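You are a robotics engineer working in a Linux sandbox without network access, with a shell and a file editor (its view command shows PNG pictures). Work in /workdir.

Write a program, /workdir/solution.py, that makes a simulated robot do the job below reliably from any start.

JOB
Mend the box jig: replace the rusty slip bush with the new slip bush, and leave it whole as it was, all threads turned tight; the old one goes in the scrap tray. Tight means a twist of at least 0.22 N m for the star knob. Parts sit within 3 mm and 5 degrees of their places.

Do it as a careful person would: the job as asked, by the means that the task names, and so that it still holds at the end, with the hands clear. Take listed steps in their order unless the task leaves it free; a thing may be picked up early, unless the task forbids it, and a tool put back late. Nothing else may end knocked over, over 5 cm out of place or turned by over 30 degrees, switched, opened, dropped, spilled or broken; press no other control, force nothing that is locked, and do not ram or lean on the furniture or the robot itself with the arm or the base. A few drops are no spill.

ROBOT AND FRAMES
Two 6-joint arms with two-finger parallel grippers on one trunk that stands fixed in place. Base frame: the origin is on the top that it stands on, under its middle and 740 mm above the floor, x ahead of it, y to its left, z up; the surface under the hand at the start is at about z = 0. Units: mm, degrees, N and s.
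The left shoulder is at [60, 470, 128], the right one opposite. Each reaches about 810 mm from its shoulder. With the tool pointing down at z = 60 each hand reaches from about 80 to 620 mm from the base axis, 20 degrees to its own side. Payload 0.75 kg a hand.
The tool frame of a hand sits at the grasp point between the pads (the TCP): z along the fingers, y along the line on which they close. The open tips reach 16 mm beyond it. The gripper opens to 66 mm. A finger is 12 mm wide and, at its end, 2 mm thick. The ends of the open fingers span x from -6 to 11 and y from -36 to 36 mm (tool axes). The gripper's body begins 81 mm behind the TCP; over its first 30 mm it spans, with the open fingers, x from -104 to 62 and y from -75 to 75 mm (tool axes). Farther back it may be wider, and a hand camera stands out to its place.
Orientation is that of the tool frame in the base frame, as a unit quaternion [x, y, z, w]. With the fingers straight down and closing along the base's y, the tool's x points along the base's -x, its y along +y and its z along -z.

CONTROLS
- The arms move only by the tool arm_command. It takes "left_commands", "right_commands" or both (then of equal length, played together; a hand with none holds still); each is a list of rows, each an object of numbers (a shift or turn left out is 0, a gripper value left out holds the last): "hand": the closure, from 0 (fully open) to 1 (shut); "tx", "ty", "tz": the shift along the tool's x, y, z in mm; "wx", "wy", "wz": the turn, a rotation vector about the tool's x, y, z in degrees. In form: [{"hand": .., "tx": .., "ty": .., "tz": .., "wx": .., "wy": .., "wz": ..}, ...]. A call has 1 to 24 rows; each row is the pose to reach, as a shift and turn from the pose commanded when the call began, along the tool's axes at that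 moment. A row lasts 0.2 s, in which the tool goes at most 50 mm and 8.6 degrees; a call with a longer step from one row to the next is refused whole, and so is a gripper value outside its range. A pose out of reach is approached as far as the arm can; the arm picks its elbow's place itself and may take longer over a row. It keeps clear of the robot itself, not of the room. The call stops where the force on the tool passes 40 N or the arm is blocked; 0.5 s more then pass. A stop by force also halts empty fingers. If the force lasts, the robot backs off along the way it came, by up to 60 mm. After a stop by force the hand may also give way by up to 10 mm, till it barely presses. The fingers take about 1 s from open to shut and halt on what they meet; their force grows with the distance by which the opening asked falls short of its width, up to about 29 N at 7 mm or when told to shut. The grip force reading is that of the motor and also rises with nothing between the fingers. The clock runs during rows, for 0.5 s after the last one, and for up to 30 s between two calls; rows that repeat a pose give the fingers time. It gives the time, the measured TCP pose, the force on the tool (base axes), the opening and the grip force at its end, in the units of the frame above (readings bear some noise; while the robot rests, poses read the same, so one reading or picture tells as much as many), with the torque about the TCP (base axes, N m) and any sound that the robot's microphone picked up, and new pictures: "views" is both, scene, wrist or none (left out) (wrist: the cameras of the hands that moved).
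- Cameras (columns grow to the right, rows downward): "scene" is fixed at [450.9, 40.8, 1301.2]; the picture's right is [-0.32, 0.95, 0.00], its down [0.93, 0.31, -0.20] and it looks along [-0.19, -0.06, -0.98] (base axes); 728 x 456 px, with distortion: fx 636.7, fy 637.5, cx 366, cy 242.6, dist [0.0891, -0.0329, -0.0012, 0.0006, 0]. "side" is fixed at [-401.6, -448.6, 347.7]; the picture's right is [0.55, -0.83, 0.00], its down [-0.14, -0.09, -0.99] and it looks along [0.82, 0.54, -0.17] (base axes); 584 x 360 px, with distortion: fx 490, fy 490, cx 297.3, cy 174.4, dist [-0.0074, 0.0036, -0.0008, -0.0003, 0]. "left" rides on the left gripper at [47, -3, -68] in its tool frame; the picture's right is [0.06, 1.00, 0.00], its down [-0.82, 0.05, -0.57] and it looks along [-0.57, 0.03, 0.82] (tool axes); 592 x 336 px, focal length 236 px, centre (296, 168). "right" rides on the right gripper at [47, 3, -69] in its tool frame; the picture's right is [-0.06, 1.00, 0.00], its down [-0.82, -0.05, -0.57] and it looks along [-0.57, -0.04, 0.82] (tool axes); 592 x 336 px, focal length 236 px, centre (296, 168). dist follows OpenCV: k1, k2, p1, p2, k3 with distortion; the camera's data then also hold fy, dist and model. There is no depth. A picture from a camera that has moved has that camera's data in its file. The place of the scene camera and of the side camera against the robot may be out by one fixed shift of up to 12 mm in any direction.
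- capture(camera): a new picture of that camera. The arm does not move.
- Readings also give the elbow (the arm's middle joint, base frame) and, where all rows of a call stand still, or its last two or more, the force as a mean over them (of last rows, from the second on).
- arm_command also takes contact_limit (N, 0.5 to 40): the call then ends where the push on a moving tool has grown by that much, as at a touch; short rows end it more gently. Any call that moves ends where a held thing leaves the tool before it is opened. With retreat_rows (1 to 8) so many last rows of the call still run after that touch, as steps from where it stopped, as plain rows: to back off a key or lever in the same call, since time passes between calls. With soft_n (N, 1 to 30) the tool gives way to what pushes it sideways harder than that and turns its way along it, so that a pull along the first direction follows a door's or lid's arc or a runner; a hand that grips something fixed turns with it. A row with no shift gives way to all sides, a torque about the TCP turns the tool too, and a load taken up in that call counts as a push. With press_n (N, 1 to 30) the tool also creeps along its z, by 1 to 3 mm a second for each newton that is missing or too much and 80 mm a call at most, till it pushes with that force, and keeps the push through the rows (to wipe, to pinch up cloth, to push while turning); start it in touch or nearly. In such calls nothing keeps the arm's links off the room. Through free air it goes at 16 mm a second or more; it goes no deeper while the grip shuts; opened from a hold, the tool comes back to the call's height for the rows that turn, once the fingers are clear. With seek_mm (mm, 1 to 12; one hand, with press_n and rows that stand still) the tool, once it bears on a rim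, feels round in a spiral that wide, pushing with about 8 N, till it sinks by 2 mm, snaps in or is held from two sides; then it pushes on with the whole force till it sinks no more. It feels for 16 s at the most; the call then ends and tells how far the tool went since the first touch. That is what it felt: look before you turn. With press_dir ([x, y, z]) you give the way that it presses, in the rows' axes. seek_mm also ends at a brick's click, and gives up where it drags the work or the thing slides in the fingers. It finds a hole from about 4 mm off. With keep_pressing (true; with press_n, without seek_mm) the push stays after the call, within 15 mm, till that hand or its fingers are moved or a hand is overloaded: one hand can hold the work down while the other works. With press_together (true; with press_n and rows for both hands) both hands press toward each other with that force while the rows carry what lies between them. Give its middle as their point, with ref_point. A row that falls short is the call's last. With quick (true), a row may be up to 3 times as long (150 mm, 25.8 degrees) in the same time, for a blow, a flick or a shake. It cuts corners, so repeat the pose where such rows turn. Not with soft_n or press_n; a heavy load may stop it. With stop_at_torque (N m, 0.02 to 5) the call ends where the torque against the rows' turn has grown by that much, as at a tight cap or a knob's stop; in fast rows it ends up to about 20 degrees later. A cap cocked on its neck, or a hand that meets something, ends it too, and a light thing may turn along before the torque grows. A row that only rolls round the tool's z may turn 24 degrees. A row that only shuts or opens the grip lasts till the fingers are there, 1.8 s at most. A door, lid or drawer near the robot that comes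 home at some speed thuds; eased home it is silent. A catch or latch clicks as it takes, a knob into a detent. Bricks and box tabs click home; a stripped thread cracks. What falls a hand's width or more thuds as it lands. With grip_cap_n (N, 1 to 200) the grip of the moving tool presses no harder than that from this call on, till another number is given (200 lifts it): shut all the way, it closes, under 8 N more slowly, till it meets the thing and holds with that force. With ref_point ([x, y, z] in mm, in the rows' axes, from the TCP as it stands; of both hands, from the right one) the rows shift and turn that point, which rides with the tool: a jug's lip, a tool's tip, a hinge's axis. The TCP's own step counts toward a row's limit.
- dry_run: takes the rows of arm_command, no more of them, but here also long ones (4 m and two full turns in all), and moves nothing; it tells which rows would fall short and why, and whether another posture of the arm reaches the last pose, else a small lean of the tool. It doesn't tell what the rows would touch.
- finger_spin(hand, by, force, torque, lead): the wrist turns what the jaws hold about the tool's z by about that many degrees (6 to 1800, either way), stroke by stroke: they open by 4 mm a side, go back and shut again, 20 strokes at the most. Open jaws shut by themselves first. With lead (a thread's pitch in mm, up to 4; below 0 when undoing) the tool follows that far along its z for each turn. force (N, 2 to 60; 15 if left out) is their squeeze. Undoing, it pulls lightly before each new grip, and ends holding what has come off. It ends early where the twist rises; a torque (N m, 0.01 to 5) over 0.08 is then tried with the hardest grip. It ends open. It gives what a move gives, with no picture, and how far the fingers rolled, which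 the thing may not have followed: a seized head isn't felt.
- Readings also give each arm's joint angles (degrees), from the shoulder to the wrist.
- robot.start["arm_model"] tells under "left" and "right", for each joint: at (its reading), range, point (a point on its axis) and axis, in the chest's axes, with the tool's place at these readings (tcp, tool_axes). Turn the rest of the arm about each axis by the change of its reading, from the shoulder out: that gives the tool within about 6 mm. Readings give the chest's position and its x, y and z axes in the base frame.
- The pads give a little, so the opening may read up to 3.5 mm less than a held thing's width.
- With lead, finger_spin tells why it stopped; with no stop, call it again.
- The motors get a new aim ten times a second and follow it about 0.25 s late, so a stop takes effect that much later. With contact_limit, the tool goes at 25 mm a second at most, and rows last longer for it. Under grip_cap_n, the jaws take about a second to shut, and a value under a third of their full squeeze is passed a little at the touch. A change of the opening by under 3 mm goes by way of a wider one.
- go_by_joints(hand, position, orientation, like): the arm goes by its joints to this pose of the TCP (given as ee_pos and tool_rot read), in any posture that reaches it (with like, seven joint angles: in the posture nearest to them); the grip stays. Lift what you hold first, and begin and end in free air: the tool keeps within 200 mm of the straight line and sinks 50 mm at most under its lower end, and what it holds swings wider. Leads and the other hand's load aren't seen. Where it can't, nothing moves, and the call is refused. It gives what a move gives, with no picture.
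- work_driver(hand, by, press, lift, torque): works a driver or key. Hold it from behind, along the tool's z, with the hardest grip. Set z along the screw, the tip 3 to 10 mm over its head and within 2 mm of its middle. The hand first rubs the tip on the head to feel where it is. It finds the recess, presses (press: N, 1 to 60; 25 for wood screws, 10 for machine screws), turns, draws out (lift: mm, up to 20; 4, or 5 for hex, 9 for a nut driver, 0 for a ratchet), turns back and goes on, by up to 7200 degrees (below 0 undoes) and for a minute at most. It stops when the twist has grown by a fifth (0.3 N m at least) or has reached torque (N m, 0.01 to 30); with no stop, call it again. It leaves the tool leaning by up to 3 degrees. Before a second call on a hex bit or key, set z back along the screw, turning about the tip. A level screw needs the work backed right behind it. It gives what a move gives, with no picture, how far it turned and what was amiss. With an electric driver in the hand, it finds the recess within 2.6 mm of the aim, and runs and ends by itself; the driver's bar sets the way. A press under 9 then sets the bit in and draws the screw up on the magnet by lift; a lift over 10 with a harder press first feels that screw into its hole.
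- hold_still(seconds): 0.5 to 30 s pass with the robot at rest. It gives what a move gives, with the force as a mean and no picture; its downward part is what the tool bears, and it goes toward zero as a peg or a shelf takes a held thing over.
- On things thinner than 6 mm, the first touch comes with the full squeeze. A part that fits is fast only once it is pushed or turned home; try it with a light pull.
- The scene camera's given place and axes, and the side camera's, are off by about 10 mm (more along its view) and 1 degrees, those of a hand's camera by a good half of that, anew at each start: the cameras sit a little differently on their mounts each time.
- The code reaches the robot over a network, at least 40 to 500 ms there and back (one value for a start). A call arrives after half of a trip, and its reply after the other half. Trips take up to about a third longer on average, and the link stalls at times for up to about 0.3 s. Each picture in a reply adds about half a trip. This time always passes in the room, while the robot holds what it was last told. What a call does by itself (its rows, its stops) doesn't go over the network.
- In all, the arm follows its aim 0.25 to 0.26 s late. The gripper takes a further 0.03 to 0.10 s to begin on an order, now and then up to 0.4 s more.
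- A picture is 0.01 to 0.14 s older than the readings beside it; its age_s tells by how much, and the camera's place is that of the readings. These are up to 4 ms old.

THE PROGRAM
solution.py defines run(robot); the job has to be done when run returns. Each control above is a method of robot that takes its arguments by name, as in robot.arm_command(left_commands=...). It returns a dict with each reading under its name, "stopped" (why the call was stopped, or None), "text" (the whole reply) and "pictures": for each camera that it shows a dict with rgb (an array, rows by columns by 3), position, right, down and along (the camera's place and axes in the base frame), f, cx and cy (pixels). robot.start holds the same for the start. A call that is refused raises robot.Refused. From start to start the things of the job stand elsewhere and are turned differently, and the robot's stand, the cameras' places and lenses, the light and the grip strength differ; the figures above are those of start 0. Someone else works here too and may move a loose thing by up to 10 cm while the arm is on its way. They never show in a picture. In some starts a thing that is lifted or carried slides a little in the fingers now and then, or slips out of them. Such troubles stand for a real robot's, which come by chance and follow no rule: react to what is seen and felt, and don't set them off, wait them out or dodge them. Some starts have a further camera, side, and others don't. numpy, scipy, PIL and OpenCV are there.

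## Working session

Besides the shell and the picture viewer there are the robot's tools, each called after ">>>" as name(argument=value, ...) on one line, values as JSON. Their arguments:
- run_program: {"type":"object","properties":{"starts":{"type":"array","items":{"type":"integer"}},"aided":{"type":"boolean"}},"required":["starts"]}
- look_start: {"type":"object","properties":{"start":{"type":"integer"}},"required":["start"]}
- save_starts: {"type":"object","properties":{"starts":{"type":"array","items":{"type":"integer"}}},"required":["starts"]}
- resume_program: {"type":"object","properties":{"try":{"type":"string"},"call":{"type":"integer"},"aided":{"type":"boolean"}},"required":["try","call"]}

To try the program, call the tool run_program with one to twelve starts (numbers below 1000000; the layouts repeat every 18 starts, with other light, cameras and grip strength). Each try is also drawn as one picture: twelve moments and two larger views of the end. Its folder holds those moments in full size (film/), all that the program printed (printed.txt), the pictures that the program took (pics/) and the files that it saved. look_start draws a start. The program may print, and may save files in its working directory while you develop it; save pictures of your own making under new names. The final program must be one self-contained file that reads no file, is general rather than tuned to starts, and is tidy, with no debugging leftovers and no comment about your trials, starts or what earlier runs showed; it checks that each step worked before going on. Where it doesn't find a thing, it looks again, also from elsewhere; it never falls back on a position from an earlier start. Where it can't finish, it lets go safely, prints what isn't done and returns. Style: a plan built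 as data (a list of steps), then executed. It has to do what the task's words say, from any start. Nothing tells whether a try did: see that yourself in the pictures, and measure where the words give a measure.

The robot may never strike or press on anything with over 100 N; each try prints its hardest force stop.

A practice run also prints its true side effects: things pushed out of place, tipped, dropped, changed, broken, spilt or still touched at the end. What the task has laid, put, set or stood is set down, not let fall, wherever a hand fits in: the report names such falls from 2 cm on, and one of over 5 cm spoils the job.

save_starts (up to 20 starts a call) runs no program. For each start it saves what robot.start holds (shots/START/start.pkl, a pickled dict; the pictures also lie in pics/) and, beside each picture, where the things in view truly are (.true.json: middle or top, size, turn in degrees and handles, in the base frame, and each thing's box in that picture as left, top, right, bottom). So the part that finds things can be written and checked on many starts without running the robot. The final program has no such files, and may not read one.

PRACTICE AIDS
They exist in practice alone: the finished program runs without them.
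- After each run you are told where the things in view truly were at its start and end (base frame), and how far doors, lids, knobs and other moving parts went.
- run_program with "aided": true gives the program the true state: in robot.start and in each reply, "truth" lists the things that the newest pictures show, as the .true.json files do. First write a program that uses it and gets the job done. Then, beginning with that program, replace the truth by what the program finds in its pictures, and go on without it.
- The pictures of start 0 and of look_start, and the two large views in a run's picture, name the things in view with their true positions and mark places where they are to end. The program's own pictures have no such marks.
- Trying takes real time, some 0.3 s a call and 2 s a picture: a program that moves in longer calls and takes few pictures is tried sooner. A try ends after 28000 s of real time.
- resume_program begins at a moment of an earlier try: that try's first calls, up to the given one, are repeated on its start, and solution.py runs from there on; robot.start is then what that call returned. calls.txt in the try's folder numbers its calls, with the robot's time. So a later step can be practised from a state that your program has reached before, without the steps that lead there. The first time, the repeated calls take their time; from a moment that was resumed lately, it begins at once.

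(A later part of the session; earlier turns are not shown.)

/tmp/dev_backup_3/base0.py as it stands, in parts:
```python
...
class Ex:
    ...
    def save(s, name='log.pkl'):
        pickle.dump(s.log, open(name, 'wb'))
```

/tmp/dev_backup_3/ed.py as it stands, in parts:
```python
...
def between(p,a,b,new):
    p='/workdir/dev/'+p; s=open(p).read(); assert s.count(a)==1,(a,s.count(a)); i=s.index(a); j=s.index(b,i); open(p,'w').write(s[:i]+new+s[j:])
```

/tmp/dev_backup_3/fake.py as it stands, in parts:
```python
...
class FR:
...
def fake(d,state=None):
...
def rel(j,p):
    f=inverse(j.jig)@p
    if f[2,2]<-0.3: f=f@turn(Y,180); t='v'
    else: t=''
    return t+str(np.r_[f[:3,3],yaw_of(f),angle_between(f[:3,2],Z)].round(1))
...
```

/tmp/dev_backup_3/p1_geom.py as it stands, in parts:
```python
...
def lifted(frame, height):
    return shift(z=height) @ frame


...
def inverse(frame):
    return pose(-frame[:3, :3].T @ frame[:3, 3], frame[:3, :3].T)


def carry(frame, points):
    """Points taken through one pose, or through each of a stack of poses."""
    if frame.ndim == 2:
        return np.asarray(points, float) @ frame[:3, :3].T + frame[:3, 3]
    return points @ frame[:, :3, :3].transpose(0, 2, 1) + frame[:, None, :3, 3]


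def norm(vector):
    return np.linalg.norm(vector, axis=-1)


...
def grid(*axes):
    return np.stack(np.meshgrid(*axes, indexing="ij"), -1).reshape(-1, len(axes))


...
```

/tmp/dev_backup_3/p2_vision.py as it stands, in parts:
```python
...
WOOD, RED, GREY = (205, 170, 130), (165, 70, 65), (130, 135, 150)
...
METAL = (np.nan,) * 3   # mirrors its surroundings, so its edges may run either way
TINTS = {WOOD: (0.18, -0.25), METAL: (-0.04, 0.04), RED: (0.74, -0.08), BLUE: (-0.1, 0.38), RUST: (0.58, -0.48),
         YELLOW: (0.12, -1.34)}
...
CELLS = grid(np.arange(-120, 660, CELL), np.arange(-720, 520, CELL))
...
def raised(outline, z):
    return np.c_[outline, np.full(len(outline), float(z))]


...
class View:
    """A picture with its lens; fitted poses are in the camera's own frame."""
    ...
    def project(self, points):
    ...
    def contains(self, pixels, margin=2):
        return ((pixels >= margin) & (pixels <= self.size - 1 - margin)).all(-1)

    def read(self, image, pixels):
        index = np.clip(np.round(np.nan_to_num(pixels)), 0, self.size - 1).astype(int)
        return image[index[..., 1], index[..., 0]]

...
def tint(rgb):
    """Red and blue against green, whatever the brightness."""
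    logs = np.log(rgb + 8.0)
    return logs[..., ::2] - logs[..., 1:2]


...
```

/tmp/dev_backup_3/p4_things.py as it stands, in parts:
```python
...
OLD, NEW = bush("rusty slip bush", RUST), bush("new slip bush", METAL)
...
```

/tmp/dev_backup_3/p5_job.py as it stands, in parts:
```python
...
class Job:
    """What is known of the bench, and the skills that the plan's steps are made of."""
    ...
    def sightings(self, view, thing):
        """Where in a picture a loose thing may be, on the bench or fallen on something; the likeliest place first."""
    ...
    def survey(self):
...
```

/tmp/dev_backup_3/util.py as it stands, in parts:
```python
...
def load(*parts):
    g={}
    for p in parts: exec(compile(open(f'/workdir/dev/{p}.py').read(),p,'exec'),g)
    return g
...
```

```bash
cd /workdir; awk '/STATE 1 /{c=1} /STATE 2/{c=0} c' runs/020_start56/dbg.txt | grep -vE "^ *(learn|fit look|=> True$)" | sed -E 's/^ *//; s/ +/ /g; s/\[ /[/g' | cut -c1-190 | head -60
```

```text
STATE 1 after call 5 real 12 cpu 3 clock 7.4
find new slip bush 
overview 
search new slip bush ((0.61,[275.3 62.2 12.1 -127.6 90. ]),(0.53,[268.6 -8.5 12. 95.6 90. ]))
stand_over [507.28 -10.84 12.13] 102 
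pic 0 #7
find_mount => True
travel v[-20. 0. 230. 0.7 0. ] 
move v[-20. 0. 230. 0.7 0. ] pace=35 => #8 r v[-21.7 1.3 229.4 0.6 0.2] op 66.0 F[-2.7, -6.8, -2.8] Tz 0.0
pic 1 #9
set_fingers 66.00 => #10 r v[-13.3 4.5 228.8 -1.9 0.9] op 66.0 F[-1.3, -4.6, -1.5] Tz 0.02
travel v[206.4 -10.3 114.1 46.4 0. ] 
move v[206.4 -10.3 114.1 46.4 0. ] pace=35 => #11 r v[203.4 -8.3 112.3 46.5 0.7] op 66.0 F[-8.2, -5.8, -0.4] Tz -0.02
sight new slip bush benefit=0
pic 2 #12
track new slip bush (0.06,[266.7 59.4 11.9 74.9 90. ])
search new slip bush ((0.34,[182.6 122.8 11.9 162.1 90.1]),(0.32,[246.8 -134.8 12.8 89.7 89.9]))
=> False [275.3 62.2 12.1 -127.6 90. ] TRUE ([-7.0, -290.0, 18.0], 78.0, 0)
stand_over [499.72 -81.47 11.97] 102 
set_fingers 66.00 => #13 r v[204.1 -8.1 112.7 46.5 0.5] op 66.0 F[-5.0, -4.8, -1.3] Tz -0.01
travel v[231.5 -42.1 114. 0.7 0. ] 
move v[231.5 -42.1 114. 0.7 0. ] pace=35 => #14 r v[228.6 -38.3 120.4 1.6 0.9] op 66.0 F[-3.3, 0.2, -0.4] Tz 0.16
sight new slip bush benefit=0
pic 3 #15
track new slip bush (0.15,[275. 0.4 12. 97.1 90. ])
search new slip bush ((0.27,[248.8 -154.5 12.5 -85.4 90. ]),(0.26,[273.7 147.6 11.3 -16.2 90.4]))
=> False [268.6 -8.5 12. 95.6 90. ] TRUE ([-7.0, -290.0, 18.0], 78.0, 0)
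stand_over [461.98 36.96 12. ] 102 
set_fingers 66.00 => #16 r v[230. -39.9 122.1 0.9 1. ] op 66.0 F[-1.1, 0.4, 0.8] Tz 0.0
travel v[168.3 30.4 114. 52.3 0. ] 
move v[168.3 30.4 114. 52.3 0. ] pace=35 => #17 r v[167.1 29.8 112.5 52.3 0.2] op 66.0 F[-5.5, -8.1, -1.2] Tz -0.05
sight new slip bush benefit=0
pic 4 #18
track new slip bush (0.31,[239.8 117.5 11.6 -0.2 90.1])
search new slip bush ((0.17,[263.4 -115.1 10.3 -143.9 90.1]),(0.15,[261.8 -27.8 11.7 114.7 90. ]))
=> False [229.4 109.5 12. -176.8 90. ] TRUE ([-7.0, -290.0, 18.0], 78.0, 0)
stand_over [307.58 -39.02 11.95] 102 
set_fingers 66.00 => #19 r v[167.2 30.3 112.8 52.4 0.2] op 66.0 F[-3.0, -3.3, -1.5] Tz -0.03
travel v[76. 31.6 113.9 0.7 0. ] 
move v[76. 31.6 113.9 0.7 0. ] pace=35 => #20 r v[76.2 32.7 116.1 0.6 0.6] op 66.0 F[1.6, 3.7, -0.3] Tz 0.01
sight new slip bush benefit=0
pic 5 #21
track new slip bush (0.00,[64.9 28.8 12. 6.1 90. ])
search new slip bush ((0.08,v[232.7 -63.9 35.9 0.7 0.1]))
=> False [76. 31.6 11.9 6.4 90. ] TRUE ([-7.0, -290.0, 18.0], 78.0, 0)
stand_over [220 0 0] 210 
set_fingers 66.00 => #22 r v[76.1 32.7 116.6 0.6 0.6] op 66.0 F[1.4, 2.1, -0.5] Tz 0.0
travel v[-12.1 69.6 210. 0.7 0. ] 
move v[-12.1 69.6 210. 0.7 0. ] pace=35 => #23 r v[-13.3 69.5 208.1 0.6 0.1] op 66.0 F[-2.2, -6.2, -2.7] Tz 0.03
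pic 6 #24
search new slip bush ((0.30,[-67.4 -179. 12.3 -22.9 90. ]),(0.18,[6.5 -217.6 12.1 111.2 90.1]))
stand_over [220 -180 0] 210 
set_fingers 66.00 => #25 r v[-13.6 69.7 208.6 0.7 0. ] op 66.0 F[-0.3, -5.2, -1.9] Tz -0.02
travel v[-9.9 -110.4 210. 0.7 0. ] 
move v[-9.9 -110.4 210. 0.7 0. ] pace=35 => #26 r v[-8.6 -109.4 211.6 0.9 0.3] op 66.0 F[2.0, 4.3, 1.6] Tz -0.02
pic 7 #27
search new slip bush ((0.50,[-7.1 -289. 0.1 -0.5 0.1]),(0.23,[278.9 -137.7 12. 97.2 90. ]))
stand_over [220.64 -358.63 0.15] 102 
set_fingers 66.00 => #28 r v[-8.2 -109.7 210.9 0.9 0.3] op 66.0 F[1.1, 3.9, 2.6] Tz 0.01
travel v[-7.1 -289. 102.1 0.7 0. ] 
```

```bash
cd /workdir; awk '/STATE 7/{c=1} /STATE 8/{c=0} c' runs/020_start53/dbg.txt | grep -E "choose|lower|PRINT|!!|put_in" | sed -E 's/^ *//; s/ +/ /g; s/\[ /[/g' | cut -c1-230 | head -50; ls runs/020_start56 runs/020_start56/pics | head -40; cat dev/fake.py
```

```text
choose new slip bush ([-0. -32. 44. 0. 0.]) 36 => 34.4 right tool v[76.2 21. 50.3 68.8 0.2]
choose new slip bush ([135.5 212.4 0. 1.6 0. ],[170.7 243.4 0. 1.6 0. ],[139.6 281.6 0. 1.6 0. ],[109.6 172.7 0. 1.6 0. ]..) 48.00 => 27.1 left tool v[109.8 110.5 16.5 70.1 32.7]
lower [170.7 243.4 0. 1.6 0. ] 
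choose new slip bush ([-0. -32. 44. 0. 0.]) 36 => None
choose new slip bush ([135.5 212.4 0. 1.6 0. ],[-191.2 197.2 0. 1.6 0. ],[143.3 257.7 0. 1.6 0. ],[83.6 -182.2 0. 1.6 0. ]..) 48.00 => 38.5 left tool v[171.7 241.2 36.4 -41.5 12.1]
lower [135.5 212.4 0. -43.4 0. ] 
choose new slip bush ([-0. -32. 44. 0. 0.]) 36 => None
choose new slip bush ([135.5 212.4 0. 1.6 0. ],[-191.2 197.2 0. 1.6 0. ],[143.3 257.7 0. 1.6 0. ],[83.6 -182.2 0. 1.6 0. ]..) 48.00 => 38.0 left tool v[136.3 215.6 36.2 77.6 0.3]
lower [135.5 212.4 0. 121.6 0. ] 
choose new slip bush ([-0. -32. 44. 0. 0.]) 36 => None
choose new slip bush ([135.5 212.4 0. 1.6 0. ],[-191.2 197.2 0. 1.6 0. ],[143.3 257.7 0. 1.6 0. ],[83.6 -182.2 0. 1.6 0. ]..) 48.00 => 37.7 left tool v[132.7 211.3 35.8 -167.4 0.2]
lower [135.5 212.4 0. 166.6 0. ] 
choose new slip bush ([-0. -32. 44. 0. 0.]) 36 => None
choose new slip bush ([135.5 212.4 0. 1.6 0. ],[-191.2 197.2 0. 1.6 0. ],[143.3 257.7 0. 1.6 0. ],[83.6 -182.2 0. 1.6 0. ]..) 48.00 => 37.7 left tool v[132.7 211.2 36.5 -164.9 0.2]
lower [135.5 212.4 0. 166.6 0. ] 
choose new slip bush ([-0. -32. 44. 0. 0.]) 36 => None
choose new slip bush ([135.5 212.4 0. 1.6 0. ],[-191.2 197.2 0. 1.6 0. ],[143.3 257.7 0. 1.6 0. ],[83.6 -182.2 0. 1.6 0. ]..) 48.00 => 37.8 left tool v[136. 214.8 36. 71.3 0.1]
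lower [-191.2 197.2 0. 31.6 0. ] 
choose new slip bush ([-0. -32. 44. 0. 0.]) 36 => 29.4 right tool v[-194.5 195.4 41.3 -155.6 0.1]
put_in new slip bush 
runs/020_start56:
calls.txt
dbg.txt
film
film.png
log.pkl
pics
printed.txt
solution.py
state_0_0.pkl
state_10_201.pkl
state_11_258.pkl
state_1_5.pkl
state_2_30.pkl
state_3_90.pkl
state_4_98.pkl
state_5_114.pkl
state_6_117.pkl
state_7_137.pkl
state_8_158.pkl
state_9_181.pkl

runs/020_start56/pics:
000_left.json
000_left.png
000_right.json
000_right.png
000_scene.json
000_scene.png
000_side.json
000_side.png
006_scene.json
006_scene.png
007_scene.json
007_scene.png
008_right.json
008_right.png
011_right.json
011_right.png
015_right.json
import sys,re; sys.path.insert(0,'/workdir/dev')
from util import *
g=load('p1_geom','p2_vision','p3_arm','p4_things','p5_job'); globals().update({k:v for k,v in g.items() if not k.startswith('__')})
things={t.name:t for t in (OLD,NEW,BAR,KNOB,TRAY)}
class FR:
    class Refused(Exception): pass
def fake(d,state=None):
    d=d if d.startswith('/') else '/workdir/runs/'+d
    fs=sorted(glob.glob(d+'/state_*.pkl'),key=lambda f:int(f[:-4].split('_')[-1]))
    st=pickle.load(open(fs[-1] if state is None else f'{d}/state_{state}.pkl','rb'))
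    s=int(d.split('start')[-1]); r=FR(); r.start=dict(pickle.load(open('/workdir/shots/0/start.pkl','rb'))); r.start.update(st['start'])
    j=Job(r); j.__dict__.update(st['plain'])
    for a,x in zip(j.arms,st['arms']): a.__dict__.update(x)
    j.arm=j.arms[st['arm']]; j.bench.__dict__.update(st['bench'])
    j.places={things[n]:p for n,p in st['places'].items()}; j.seated={things[n] for n in st['seated']}; j.K=st['K']
    return j
def at(j,e):
    j.places={things[n]:p for n,p in e['places'].items()}; j.seated={things[n] for n in e['seated']}; j.hole=e['hole'] or 0.0
    v=View(e['pic']); v.camera=e['camera']; v.hidden=e['hidden']; return v
def rel(j,p):
    f=inverse(j.jig)@p
    if f[2,2]<-0.3: f=f@turn(Y,180); t='v'
    else: t=''
    return t+str(np.r_[f[:3,3],yaw_of(f),angle_between(f[:3,2],Z)].round(1))
def truth(j,e,thing):
    t=[t for t in e['truth'] or [] if t['name']==thing.name and 'centre' in t]
    return (np.array(t[0]['centre'])-j.K,t[0]['tilt']) if t else None
```

```bash
cd /workdir/dev; cat util.py; cat > t16.py <<'E'
from fake import *
def scene(d,k=0):
    fs=sorted(glob.glob(f'/workdir/runs/{d}/pics/*_scene.json'))[1:]
    f=fs[k]; m=json.load(open(f)); m['rgb']=np.array(Image.open(f[:-5]+'.png').convert('RGB')); return m
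from PIL import Image
ims=[]
for d in sys.argv[1:]:
    j=fake(d); m=scene(d); v=View(m); v.camera=lifted(v.camera,j.bench.camera_rise)
    im=m['rgb'].copy(); im2=im.copy()
    for mask,col in ((j.bench.tall,(255,0,0)),(~j.bench.bare&~j.bench.tall,(0,0,255))):
        px=v.project(carry(inverse(v.camera),raised(CELLS[mask.ravel()],0))); px=px[v.contains(px)].round().astype(int)
        im2[px[:,1],px[:,0]]=col
    ims.append(np.hstack([im,im2]))
Image.fromarray(np.vstack(ims)).save('/tmp/m.png')
E
python t16.py 020_start56 020_start59
```

```text
import sys, pickle, glob, time, os, json
sys.path.insert(0,'/workdir/dev')
import numpy as np, cv2
np.set_printoptions(precision=2, suppress=True, linewidth=170)
def load(*parts):
    g={}
    for p in parts: exec(compile(open(f'/workdir/dev/{p}.py').read(),p,'exec'),g)
    return g
def overlay(view, items, k=2, crop=None, gamma=0.8):
    img=(255*(view.rgb[...,::-1]/255.)**gamma).astype(np.uint8)
    x0,y0,x1,y1=crop or (0,0,img.shape[1],img.shape[0])
    z=cv2.resize(img[y0:y1,x0:x1],None,fx=k,fy=k,interpolation=cv2.INTER_CUBIC)
    for frame,edges in items:
        if len(edges.points)==0: continue
        px,nn=view.trace(frame,edges); off,st=view.find_edges(px,nn,edges.tones,1.5)
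        for p,o,s in zip(px,off,st):
            if np.isfinite(p).all():
                cv2.circle(z,tuple(np.round(((p-[x0,y0]+.5)*k-.5)*8).astype(int)),8,(0,255,0) if abs(o)<1 and s>10 else (255,0,255),-1,cv2.LINE_AA,3)
    return z
def tile(ims,cols,out):
    h=max(i.shape[0] for i in ims); w=max(i.shape[1] for i in ims)
    W=np.zeros((h*((len(ims)+cols-1)//cols),w*cols,3),np.uint8)
    for k,i in enumerate(ims): W[k//cols*h:k//cols*h+i.shape[0],k%cols*w:k%cols*w+i.shape[1]]=i
    cv2.imwrite(out,W)
```

View /tmp/m.png

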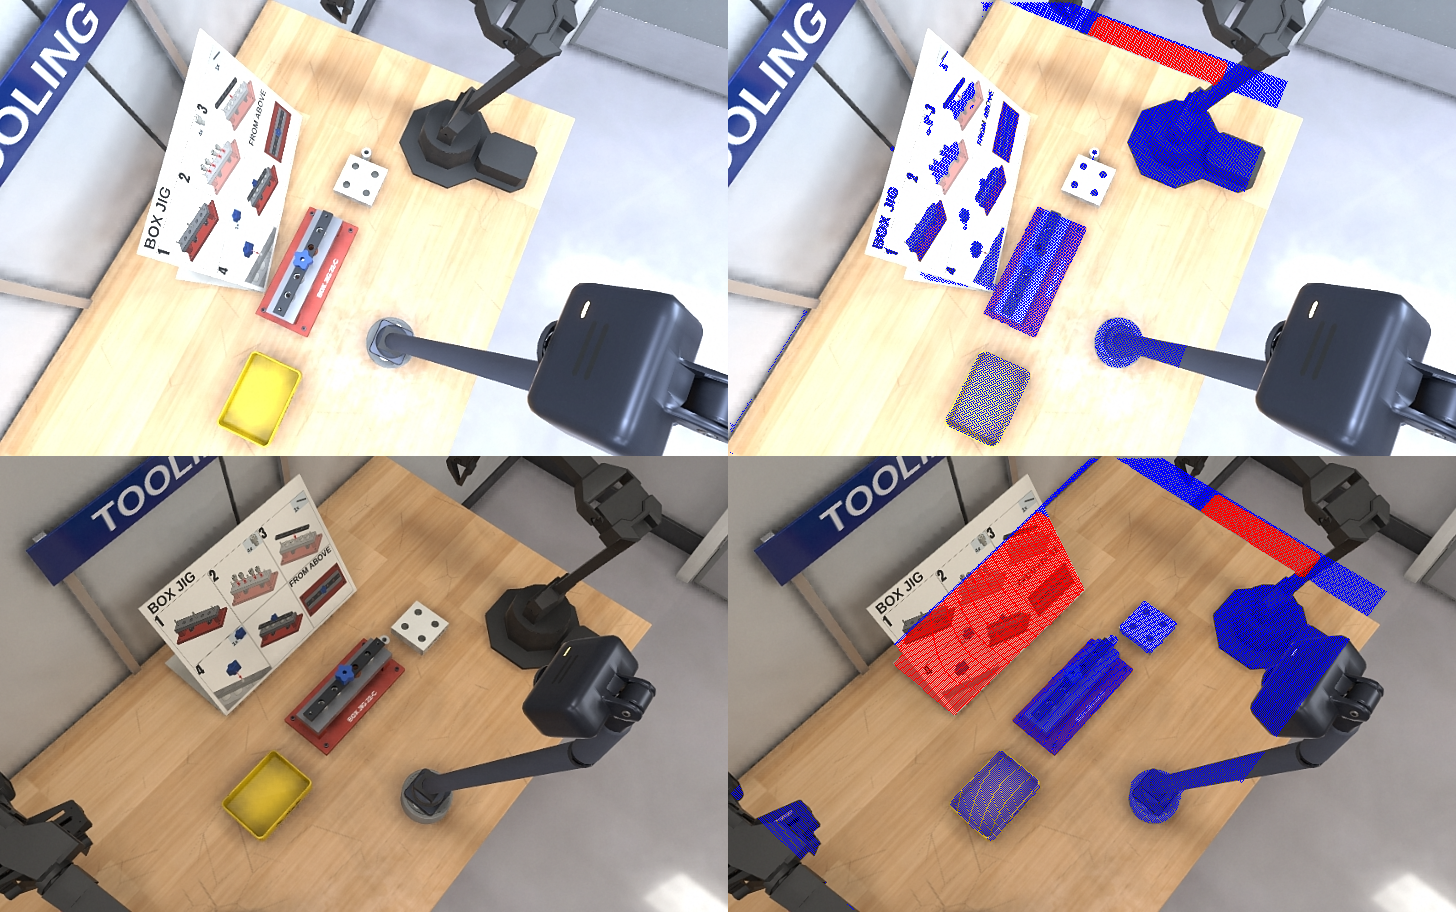

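>>> save_starts(starts=[56,60,61,62,63,64,65,66,67,68,69,70,71,72,73,74,75,76,77,78])

```text
shots/56: start.pkl, pics/000_scene.true.json, pics/000_right.true.json, pics/000_left.true.json, pics/000_side.true.json
shots/60: start.pkl, pics/000_scene.true.json, pics/000_right.true.json, pics/000_left.true.json, pics/000_side.true.json
shots/61: start.pkl, pics/000_scene.true.json, pics/000_right.true.json, pics/000_left.true.json, pics/000_side.true.json
shots/62: start.pkl, pics/000_scene.true.json, pics/000_right.true.json, pics/000_left.true.json, pics/000_side.true.json
shots/63: start.pkl, pics/000_scene.true.json, pics/000_right.true.json, pics/000_left.true.json, pics/000_side.true.json
shots/64: start.pkl, pics/000_scene.true.json, pics/000_right.true.json, pics/000_left.true.json, pics/000_side.true.json
shots/65: start.pkl, pics/000_scene.true.json, pics/000_right.true.json, pics/000_left.true.json, pics/000_side.true.json
shots/66: start.pkl, pics/000_scene.true.json, pics/000_right.true.json, pics/000_left.true.json, pics/000_side.true.json
shots/67: start.pkl, pics/000_scene.true.json, pics/000_right.true.json, pics/000_left.true.json, pics/000_side.true.json
shots/68: start.pkl, pics/000_scene.true.json, pics/000_right.true.json, pics/000_left.true.json, pics/000_side.true.json
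shots/69: start.pkl, pics/000_scene.true.json, pics/000_right.true.json, pics/000_left.true.json, pics/000_side.true.json
shots/70: start.pkl, pics/000_scene.true.json, pics/000_right.true.json, pics/000_left.true.json, pics/000_side.true.json
shots/71: start.pkl, pics/000_scene.true.json, pics/000_right.true.json, pics/000_left.true.json, pics/000_side.true.json
shots/72: start.pkl, pics/000_scene.true.json, pics/000_right.true.json, pics/000_left.true.json, pics/000_side.true.json
shots/73: start.pkl, pics/000_scene.true.json, pics/000_right.true.json, pics/000_left.true.json, pics/000_side.true.json
shots/74: start.pkl, pics/000_scene.true.json, pics/000_right.true.json, pics/000_left.true.json, pics/000_side.true.json
shots/75: start.pkl, pics/000_scene.true.json, pics/000_right.true.json, pics/000_left.true.json, pics/000_side.true.json
shots/76: start.pkl, pics/000_scene.true.json, pics/000_right.true.json, pics/000_left.true.json, pics/000_side.true.json
shots/77: start.pkl, pics/000_scene.true.json, pics/000_right.true.json, pics/000_left.true.json, pics/000_side.true.json
shots/78: start.pkl, pics/000_scene.true.json, pics/000_right.true.json, pics/000_left.true.json, pics/000_side.true.json
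```

>>> save_starts(starts=[79,80,81,82,83,84,85,86,87,88,89,90,91,92,93,94,95,96,97,98])

```text
shots/79: start.pkl, pics/000_scene.true.json, pics/000_right.true.json, pics/000_left.true.json, pics/000_side.true.json
shots/80: start.pkl, pics/000_scene.true.json, pics/000_right.true.json, pics/000_left.true.json, pics/000_side.true.json
shots/81: start.pkl, pics/000_scene.true.json, pics/000_right.true.json, pics/000_left.true.json, pics/000_side.true.json
shots/82: start.pkl, pics/000_scene.true.json, pics/000_right.true.json, pics/000_left.true.json, pics/000_side.true.json
shots/83: start.pkl, pics/000_scene.true.json, pics/000_right.true.json, pics/000_left.true.json, pics/000_side.true.json
shots/84: start.pkl, pics/000_scene.true.json, pics/000_right.true.json, pics/000_left.true.json, pics/000_side.true.json
shots/85: start.pkl, pics/000_scene.true.json, pics/000_right.true.json, pics/000_left.true.json, pics/000_side.true.json
shots/86: start.pkl, pics/000_scene.true.json, pics/000_right.true.json, pics/000_left.true.json, pics/000_side.true.json
shots/87: start.pkl, pics/000_scene.true.json, pics/000_right.true.json, pics/000_left.true.json, pics/000_side.true.json
shots/88: start.pkl, pics/000_scene.true.json, pics/000_right.true.json, pics/000_left.true.json, pics/000_side.true.json
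shots/89: start.pkl, pics/000_scene.true.json, pics/000_right.true.json, pics/000_left.true.json, pics/000_side.true.json
shots/90: start.pkl, pics/000_scene.true.json, pics/000_right.true.json, pics/000_left.true.json, pics/000_side.true.json
shots/91: start.pkl, pics/000_scene.true.json, pics/000_right.true.json, pics/000_left.true.json, pics/000_side.true.json
shots/92: start.pkl, pics/000_scene.true.json, pics/000_right.true.json, pics/000_left.true.json, pics/000_side.true.json
shots/93: start.pkl, pics/000_scene.true.json, pics/000_right.true.json, pics/000_left.true.json, pics/000_side.true.json
shots/94: start.pkl, pics/000_scene.true.json, pics/000_right.true.json, pics/000_left.true.json, pics/000_side.true.json
shots/95: start.pkl, pics/000_scene.true.json, pics/000_right.true.json, pics/000_left.true.json, pics/000_side.true.json
shots/96: start.pkl, pics/000_scene.true.json, pics/000_right.true.json, pics/000_left.true.json, pics/000_side.true.json
shots/97: start.pkl, pics/000_scene.true.json, pics/000_right.true.json, pics/000_left.true.json, pics/000_side.true.json
shots/98: start.pkl, pics/000_scene.true.json, pics/000_right.true.json, pics/000_left.true.json, pics/000_side.true.json
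```

>>> save_starts(starts=[99,100,101,102,103,104,105,106,107,108,109,110,111,112,113,114,115,116,117,118])

```text
shots/99: start.pkl, pics/000_scene.true.json, pics/000_right.true.json, pics/000_left.true.json, pics/000_side.true.json
shots/100: start.pkl, pics/000_scene.true.json, pics/000_right.true.json, pics/000_left.true.json, pics/000_side.true.json
shots/101: start.pkl, pics/000_scene.true.json, pics/000_right.true.json, pics/000_left.true.json, pics/000_side.true.json
shots/102: start.pkl, pics/000_scene.true.json, pics/000_right.true.json, pics/000_left.true.json, pics/000_side.true.json
shots/103: start.pkl, pics/000_scene.true.json, pics/000_right.true.json, pics/000_left.true.json, pics/000_side.true.json
shots/104: start.pkl, pics/000_scene.true.json, pics/000_right.true.json, pics/000_left.true.json, pics/000_side.true.json
shots/105: start.pkl, pics/000_scene.true.json, pics/000_right.true.json, pics/000_left.true.json, pics/000_side.true.json
shots/106: start.pkl, pics/000_scene.true.json, pics/000_right.true.json, pics/000_left.true.json, pics/000_side.true.json
shots/107: start.pkl, pics/000_scene.true.json, pics/000_right.true.json, pics/000_left.true.json, pics/000_side.true.json
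shots/108: start.pkl, pics/000_scene.true.json, pics/000_right.true.json, pics/000_left.true.json, pics/000_side.true.json
shots/109: start.pkl, pics/000_scene.true.json, pics/000_right.true.json, pics/000_left.true.json, pics/000_side.true.json
shots/110: start.pkl, pics/000_scene.true.json, pics/000_right.true.json, pics/000_left.true.json, pics/000_side.true.json
shots/111: start.pkl, pics/000_scene.true.json, pics/000_right.true.json, pics/000_left.true.json, pics/000_side.true.json
shots/112: start.pkl, pics/000_scene.true.json, pics/000_right.true.json, pics/000_left.true.json, pics/000_side.true.json
shots/113: start.pkl, pics/000_scene.true.json, pics/000_right.true.json, pics/000_left.true.json, pics/000_side.true.json
shots/114: start.pkl, pics/000_scene.true.json, pics/000_right.true.json, pics/000_left.true.json, pics/000_side.true.json
shots/115: start.pkl, pics/000_scene.true.json, pics/000_right.true.json, pics/000_left.true.json, pics/000_side.true.json
shots/116: start.pkl, pics/000_scene.true.json, pics/000_right.true.json, pics/000_left.true.json, pics/000_side.true.json
shots/117: start.pkl, pics/000_scene.true.json, pics/000_right.true.json, pics/000_left.true.json, pics/000_side.true.json
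shots/118: start.pkl, pics/000_scene.true.json, pics/000_right.true.json, pics/000_left.true.json, pics/000_side.true.json
```

```bash
cd /workdir/dev; cat > t17.py <<'E'
from util import *
g=load('p1_geom','p2_vision','p3_arm','p4_things'); globals().update(g)
rows=[]
for s in sorted(int(x) for x in os.listdir('/workdir/shots')):
    st=pickle.load(open(f'/workdir/shots/{s}/start.pkl','rb'))
    o=[s]
    for cam in('scene','right'):
        v=View(st['pictures'][cam]); t=tint(v.smooth)
        if cam=='scene':
            pts=grid(np.arange(20,330,8.),np.arange(-500,450,8.),[0]); px=v.project(carry(inverse(v.camera),pts)); px=px[v.contains(px)]
            c=v.read(v.smooth,px); tt=v.read(t,px)
        else: c=v.smooth.reshape(-1,3); tt=t.reshape(-1,2)
        m=(norm(tt-(0.17,-0.25))<0.2)&(c[:,1]>60)
        o+=[np.median(c[m],0).round(),np.median(tt[m],0).round(2),round(float((c[m,0]>250).mean()),2),round(float((c[m,1]>250).mean()),2)]
    rows.append(o)
rows.sort(key=lambda o:o[1][1])
for o in rows[:8]+rows[-14:]: print(*o)
a=np.array([o[2] for o in rows]); print(a.min(0),a.max(0),a.std(0))
a=np.array([o[6] for o in rows]); print(a.min(0),a.max(0),a.std(0))
rows.sort(key=lambda o:o[5][1]); print()
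for o in rows[:5]+rows[-6:]: print(*o)
E
python t17.py
```

```text
1 [171. 132.  95.] [ 0.25 -0.3 ] 0.0 0.0 [188. 161. 125.] [ 0.14 -0.23] 0.0 0.0
87 [187. 134.  97.] [ 0.32 -0.3 ] 0.0 0.0 [223. 171. 127.] [ 0.25 -0.28] 0.0 0.0
82 [170. 135. 101.] [ 0.22 -0.27] 0.0 0.0 [169. 135.  96.] [ 0.22 -0.31] 0.0 0.0
91 [177. 136.  97.] [ 0.25 -0.31] 0.0 0.0 [199. 157. 117.] [ 0.22 -0.27] 0.0 0.0
6 [174. 137.  99.] [ 0.23 -0.31] 0.0 0.0 [184. 149. 107.] [ 0.21 -0.31] 0.0 0.0
7 [169. 139. 110.] [ 0.19 -0.22] 0.0 0.0 [195. 161. 129.] [ 0.17 -0.21] 0.0 0.0
74 [168. 140. 116.] [ 0.17 -0.17] 0.0 0.0 [170. 142. 115.] [ 0.16 -0.19] 0.0 0.0
78 [185. 140. 103.] [ 0.26 -0.29] 0.0 0.0 [183. 143. 104.] [ 0.24 -0.3 ] 0.0 0.0
70 [227. 175. 134.] [ 0.24 -0.25] 0.08 0.0 [240. 198. 161.] [ 0.19 -0.2 ] 0.18 0.0
81 [216. 175. 136.] [ 0.2  -0.24] 0.01 0.0 [189. 156. 122.] [ 0.17 -0.22] 0.0 0.0
86 [215. 176. 140.] [ 0.19 -0.21] 0.01 0.0 [223. 184. 145.] [ 0.18 -0.22] 0.01 0.0
24 [233. 178. 132.] [ 0.26 -0.28] 0.03 0.0 [210. 163. 121.] [ 0.25 -0.29] 0.0 0.0
31 [245. 180. 128.] [ 0.29 -0.32] 0.4 0.0 [204. 162. 121.] [ 0.21 -0.27] 0.0 0.0
89 [233. 182. 135.] [ 0.24 -0.28] 0.06 0.0 [206. 169. 124.] [ 0.19 -0.28] 0.0 0.0
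65 [233. 184. 135.] [ 0.23 -0.29] 0.03 0.0 [218. 169. 122.] [ 0.24 -0.3 ] 0.0 0.0
75 [228. 184. 148.] [ 0.21 -0.21] 0.0 0.0 [217. 169. 132.] [ 0.23 -0.23] 0.1 0.0
106 [239. 184. 134.] [ 0.25 -0.3 ] 0.28 0.0 [206. 164. 145.] [ 0.1  -0.09] 0.0 0.0
104 [233. 185. 134.] [ 0.22 -0.3 ] 0.2 0.0 [211. 167. 122.] [ 0.23 -0.3 ] 0.07 0.0
5 [222. 186. 149.] [ 0.17 -0.21] 0.0 0.0 [207. 172. 135.] [ 0.17 -0.22] 0.0 0.0
10 [243. 191. 146.] [ 0.23 -0.26] 0.36 0.0 [198. 158. 117.] [ 0.21 -0.27] 0.0 0.0
76 [253. 207. 162.] [ 0.19 -0.23] 0.58 0.0 [185. 156. 124.] [ 0.15 -0.21] 0.0 0.0
56 [254. 228. 188.] [ 0.1  -0.18] 0.66 0.11 [207. 170. 135.] [ 0.19 -0.22] 0.0 0.0
[ 0.1  -0.38] [ 0.32 -0.15] [0.04 0.04]
[ 0.06 -0.31] [ 0.27 -0.09] [0.04 0.04]

97 [187. 154. 123.] [ 0.19 -0.21] 0.0 0.0 [162. 132. 105.] [ 0.19 -0.2 ] 0.0 0.0
82 [170. 135. 101.] [ 0.22 -0.27] 0.0 0.0 [169. 135.  96.] [ 0.22 -0.31] 0.0 0.0
12 [172. 142. 112.] [ 0.18 -0.23] 0.0 0.0 [168. 137. 103.] [ 0.19 -0.27] 0.0 0.0
110 [175. 144. 108.] [ 0.19 -0.27] 0.0 0.0 [176. 137. 101.] [ 0.18 -0.14] 0.0 0.0
8 [163. 142. 118.] [ 0.14 -0.19] 0.0 0.0 [170. 139. 111.] [ 0.18 -0.21] 0.0 0.0
86 [215. 176. 140.] [ 0.19 -0.21] 0.01 0.0 [223. 184. 145.] [ 0.18 -0.22] 0.01 0.0
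95 [204. 173. 137.] [ 0.16 -0.22] 0.0 0.0 [240. 194. 155.] [ 0.19 -0.22] 0.2 0.0
108 [215. 172. 133.] [ 0.21 -0.24] 0.0 0.0 [210. 197. 162.] [ 0.06 -0.17] 0.0 0.0
117 [182. 146. 113.] [ 0.21 -0.24] 0.0 0.0 [240. 198. 155.] [ 0.09 -0.13] 0.4 0.01
70 [227. 175. 134.] [ 0.24 -0.25] 0.08 0.0 [240. 198. 161.] [ 0.19 -0.2 ] 0.18 0.0
60 [202. 166. 130.] [ 0.19 -0.22] 0.0 0.0 [253. 215. 168.] [ 0.14 -0.23] 0.62 0.04
```

```bash
cd /workdir/dev; python - <<'E'
from ed import *
between('p2_vision.py','''        tints, light, wood_light = tint(self.smooth)''','''        nearest = np.argmin(''','''        tints, light, wood_light = tint(self.smooth), self.smooth[..., 1], 160.0
        burnt = self.smooth > 250
        for _ in range(3):
            near = (norm(tints - TINTS[WOOD]) < 0.12) & (light > 70) & ~burnt.any(-1)
            if near.mean() > 0.02:
                tints, wood_light = tints - np.median(tints[near], 0) + TINTS[WOOD], np.median(light[near])

        # A channel that is burnt out may be brighter than it reads; where all are, the colour counts as none.
        tints[burnt[..., 0], 0] = np.maximum(tints[burnt[..., 0], 0], 0.07)
        tints[burnt[..., 1], 1] -= 0.03
        tints[burnt[..., 2]] = TINTS[METAL]
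''')
E
cat ed.py; sed -n '/def colours/,/return masks/p' p2_vision.py
cat > t16.py <<'E'
from fake import *
from PIL import Image
def scene(d,k=0):
    if d.isdigit(): return pickle.load(open(f'/workdir/shots/{d}/start.pkl','rb'))['pictures']['scene']
    fs=sorted(glob.glob(f'/workdir/runs/{d}/pics/*_scene.json'))[1:]
    f=fs[k]; m=json.load(open(f)); m['rgb']=np.array(Image.open(f[:-5]+'.png').convert('RGB')); return m
def surveyed(d):
    m=scene(d); r=FR(); r.start=dict(pickle.load(open('/workdir/shots/0/start.pkl','rb'))); j=Job(r); v=View(m); j.overview=lambda:v; j.survey(); return j,v,m
if __name__=='__main__':
  ims=[]
  for d in sys.argv[1:]:
    j,v,m=surveyed(d)
    im=m['rgb'].copy(); im2=im.copy()
    for mask,col in ((j.bench.tall,(255,0,0)),(~j.bench.bare&~j.bench.tall,(0,0,255))):
        px=v.project(carry(inverse(v.camera),raised(CELLS[mask.ravel()],0))); px=px[v.contains(px)].round().astype(int)
        im2[px[:,1],px[:,0]]=col
    ims.append(np.hstack([im,im2]))
    print(d,[(round(float(x.merit),2),rel(j,x.place)) for x in j.sightings(v,NEW)[:4]])
  Image.fromarray(np.vstack(ims)).save('/tmp/m.png')
E
python t16.py 020_start56 76
```

```text
def edit(p,pairs):
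    p='/workdir/dev/'+p; s=open(p).read()
    for a,b in pairs:
        assert s.count(a)==1,(p,a,s.count(a))
        s=s.replace(a,b)
    open(p,'w').write(s)
def between(p,a,b,new):
    p='/workdir/dev/'+p; s=open(p).read(); assert s.count(a)==1,(a,s.count(a)); i=s.index(a); j=s.index(b,i); open(p,'w').write(s[:i]+new+s[j:])
    def colours(self):
        """For each known colour, the pixels that come nearest to it; the bench tells the picture's cast."""
        tints, light, wood_light = tint(self.smooth), self.smooth[..., 1], 160.0
        burnt = self.smooth > 250
        for _ in range(3):
            near = (norm(tints - TINTS[WOOD]) < 0.12) & (light > 70) & ~burnt.any(-1)
            if near.mean() > 0.02:
                tints, wood_light = tints - np.median(tints[near], 0) + TINTS[WOOD], np.median(light[near])

        # A channel that is burnt out may be brighter than it reads; where all are, the colour counts as none.
        tints[burnt[..., 0], 0] = np.maximum(tints[burnt[..., 0], 0], 0.07)
        tints[burnt[..., 1], 1] -= 0.03
        tints[burnt[..., 2]] = TINTS[METAL]
        nearest = np.argmin([norm(tints - value) for value in TINTS.values()], 0)
        masks = {colour: nearest == number for number, colour in enumerate(TINTS)}
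        masks[BLACK] = masks[METAL] & (light < 0.62 * wood_light) | masks[WOOD] & (light < 0.35 * wood_light)
        masks[METAL] &= ~masks[BLACK]
        masks[WOOD] &= ~masks[BLACK]
        return masks
020_start56 [(0.68, '[  -7.  -289.6    0.1   -5.5    0. ]'), (0.45, '[-181.7   89.7   12.    62.    90. ]'), (0.39, 'v[71.7 83.7 46.   3.8  0. ]'), (0.33, '[-239.9 -643.    12.1  -28.1   89.9]')]
76 [(0.64, '[-110.3 -207.8   -0.    -3.9    0. ]'), (0.52, 'v[-291.7   45.4   35.9  -20.4    0.2]'), (0.5, 'v[-318.6   59.6   36.    -4.6    0.4]'), (0.23, '[115.8  12.3  12.  158.2  90. ]')]
```

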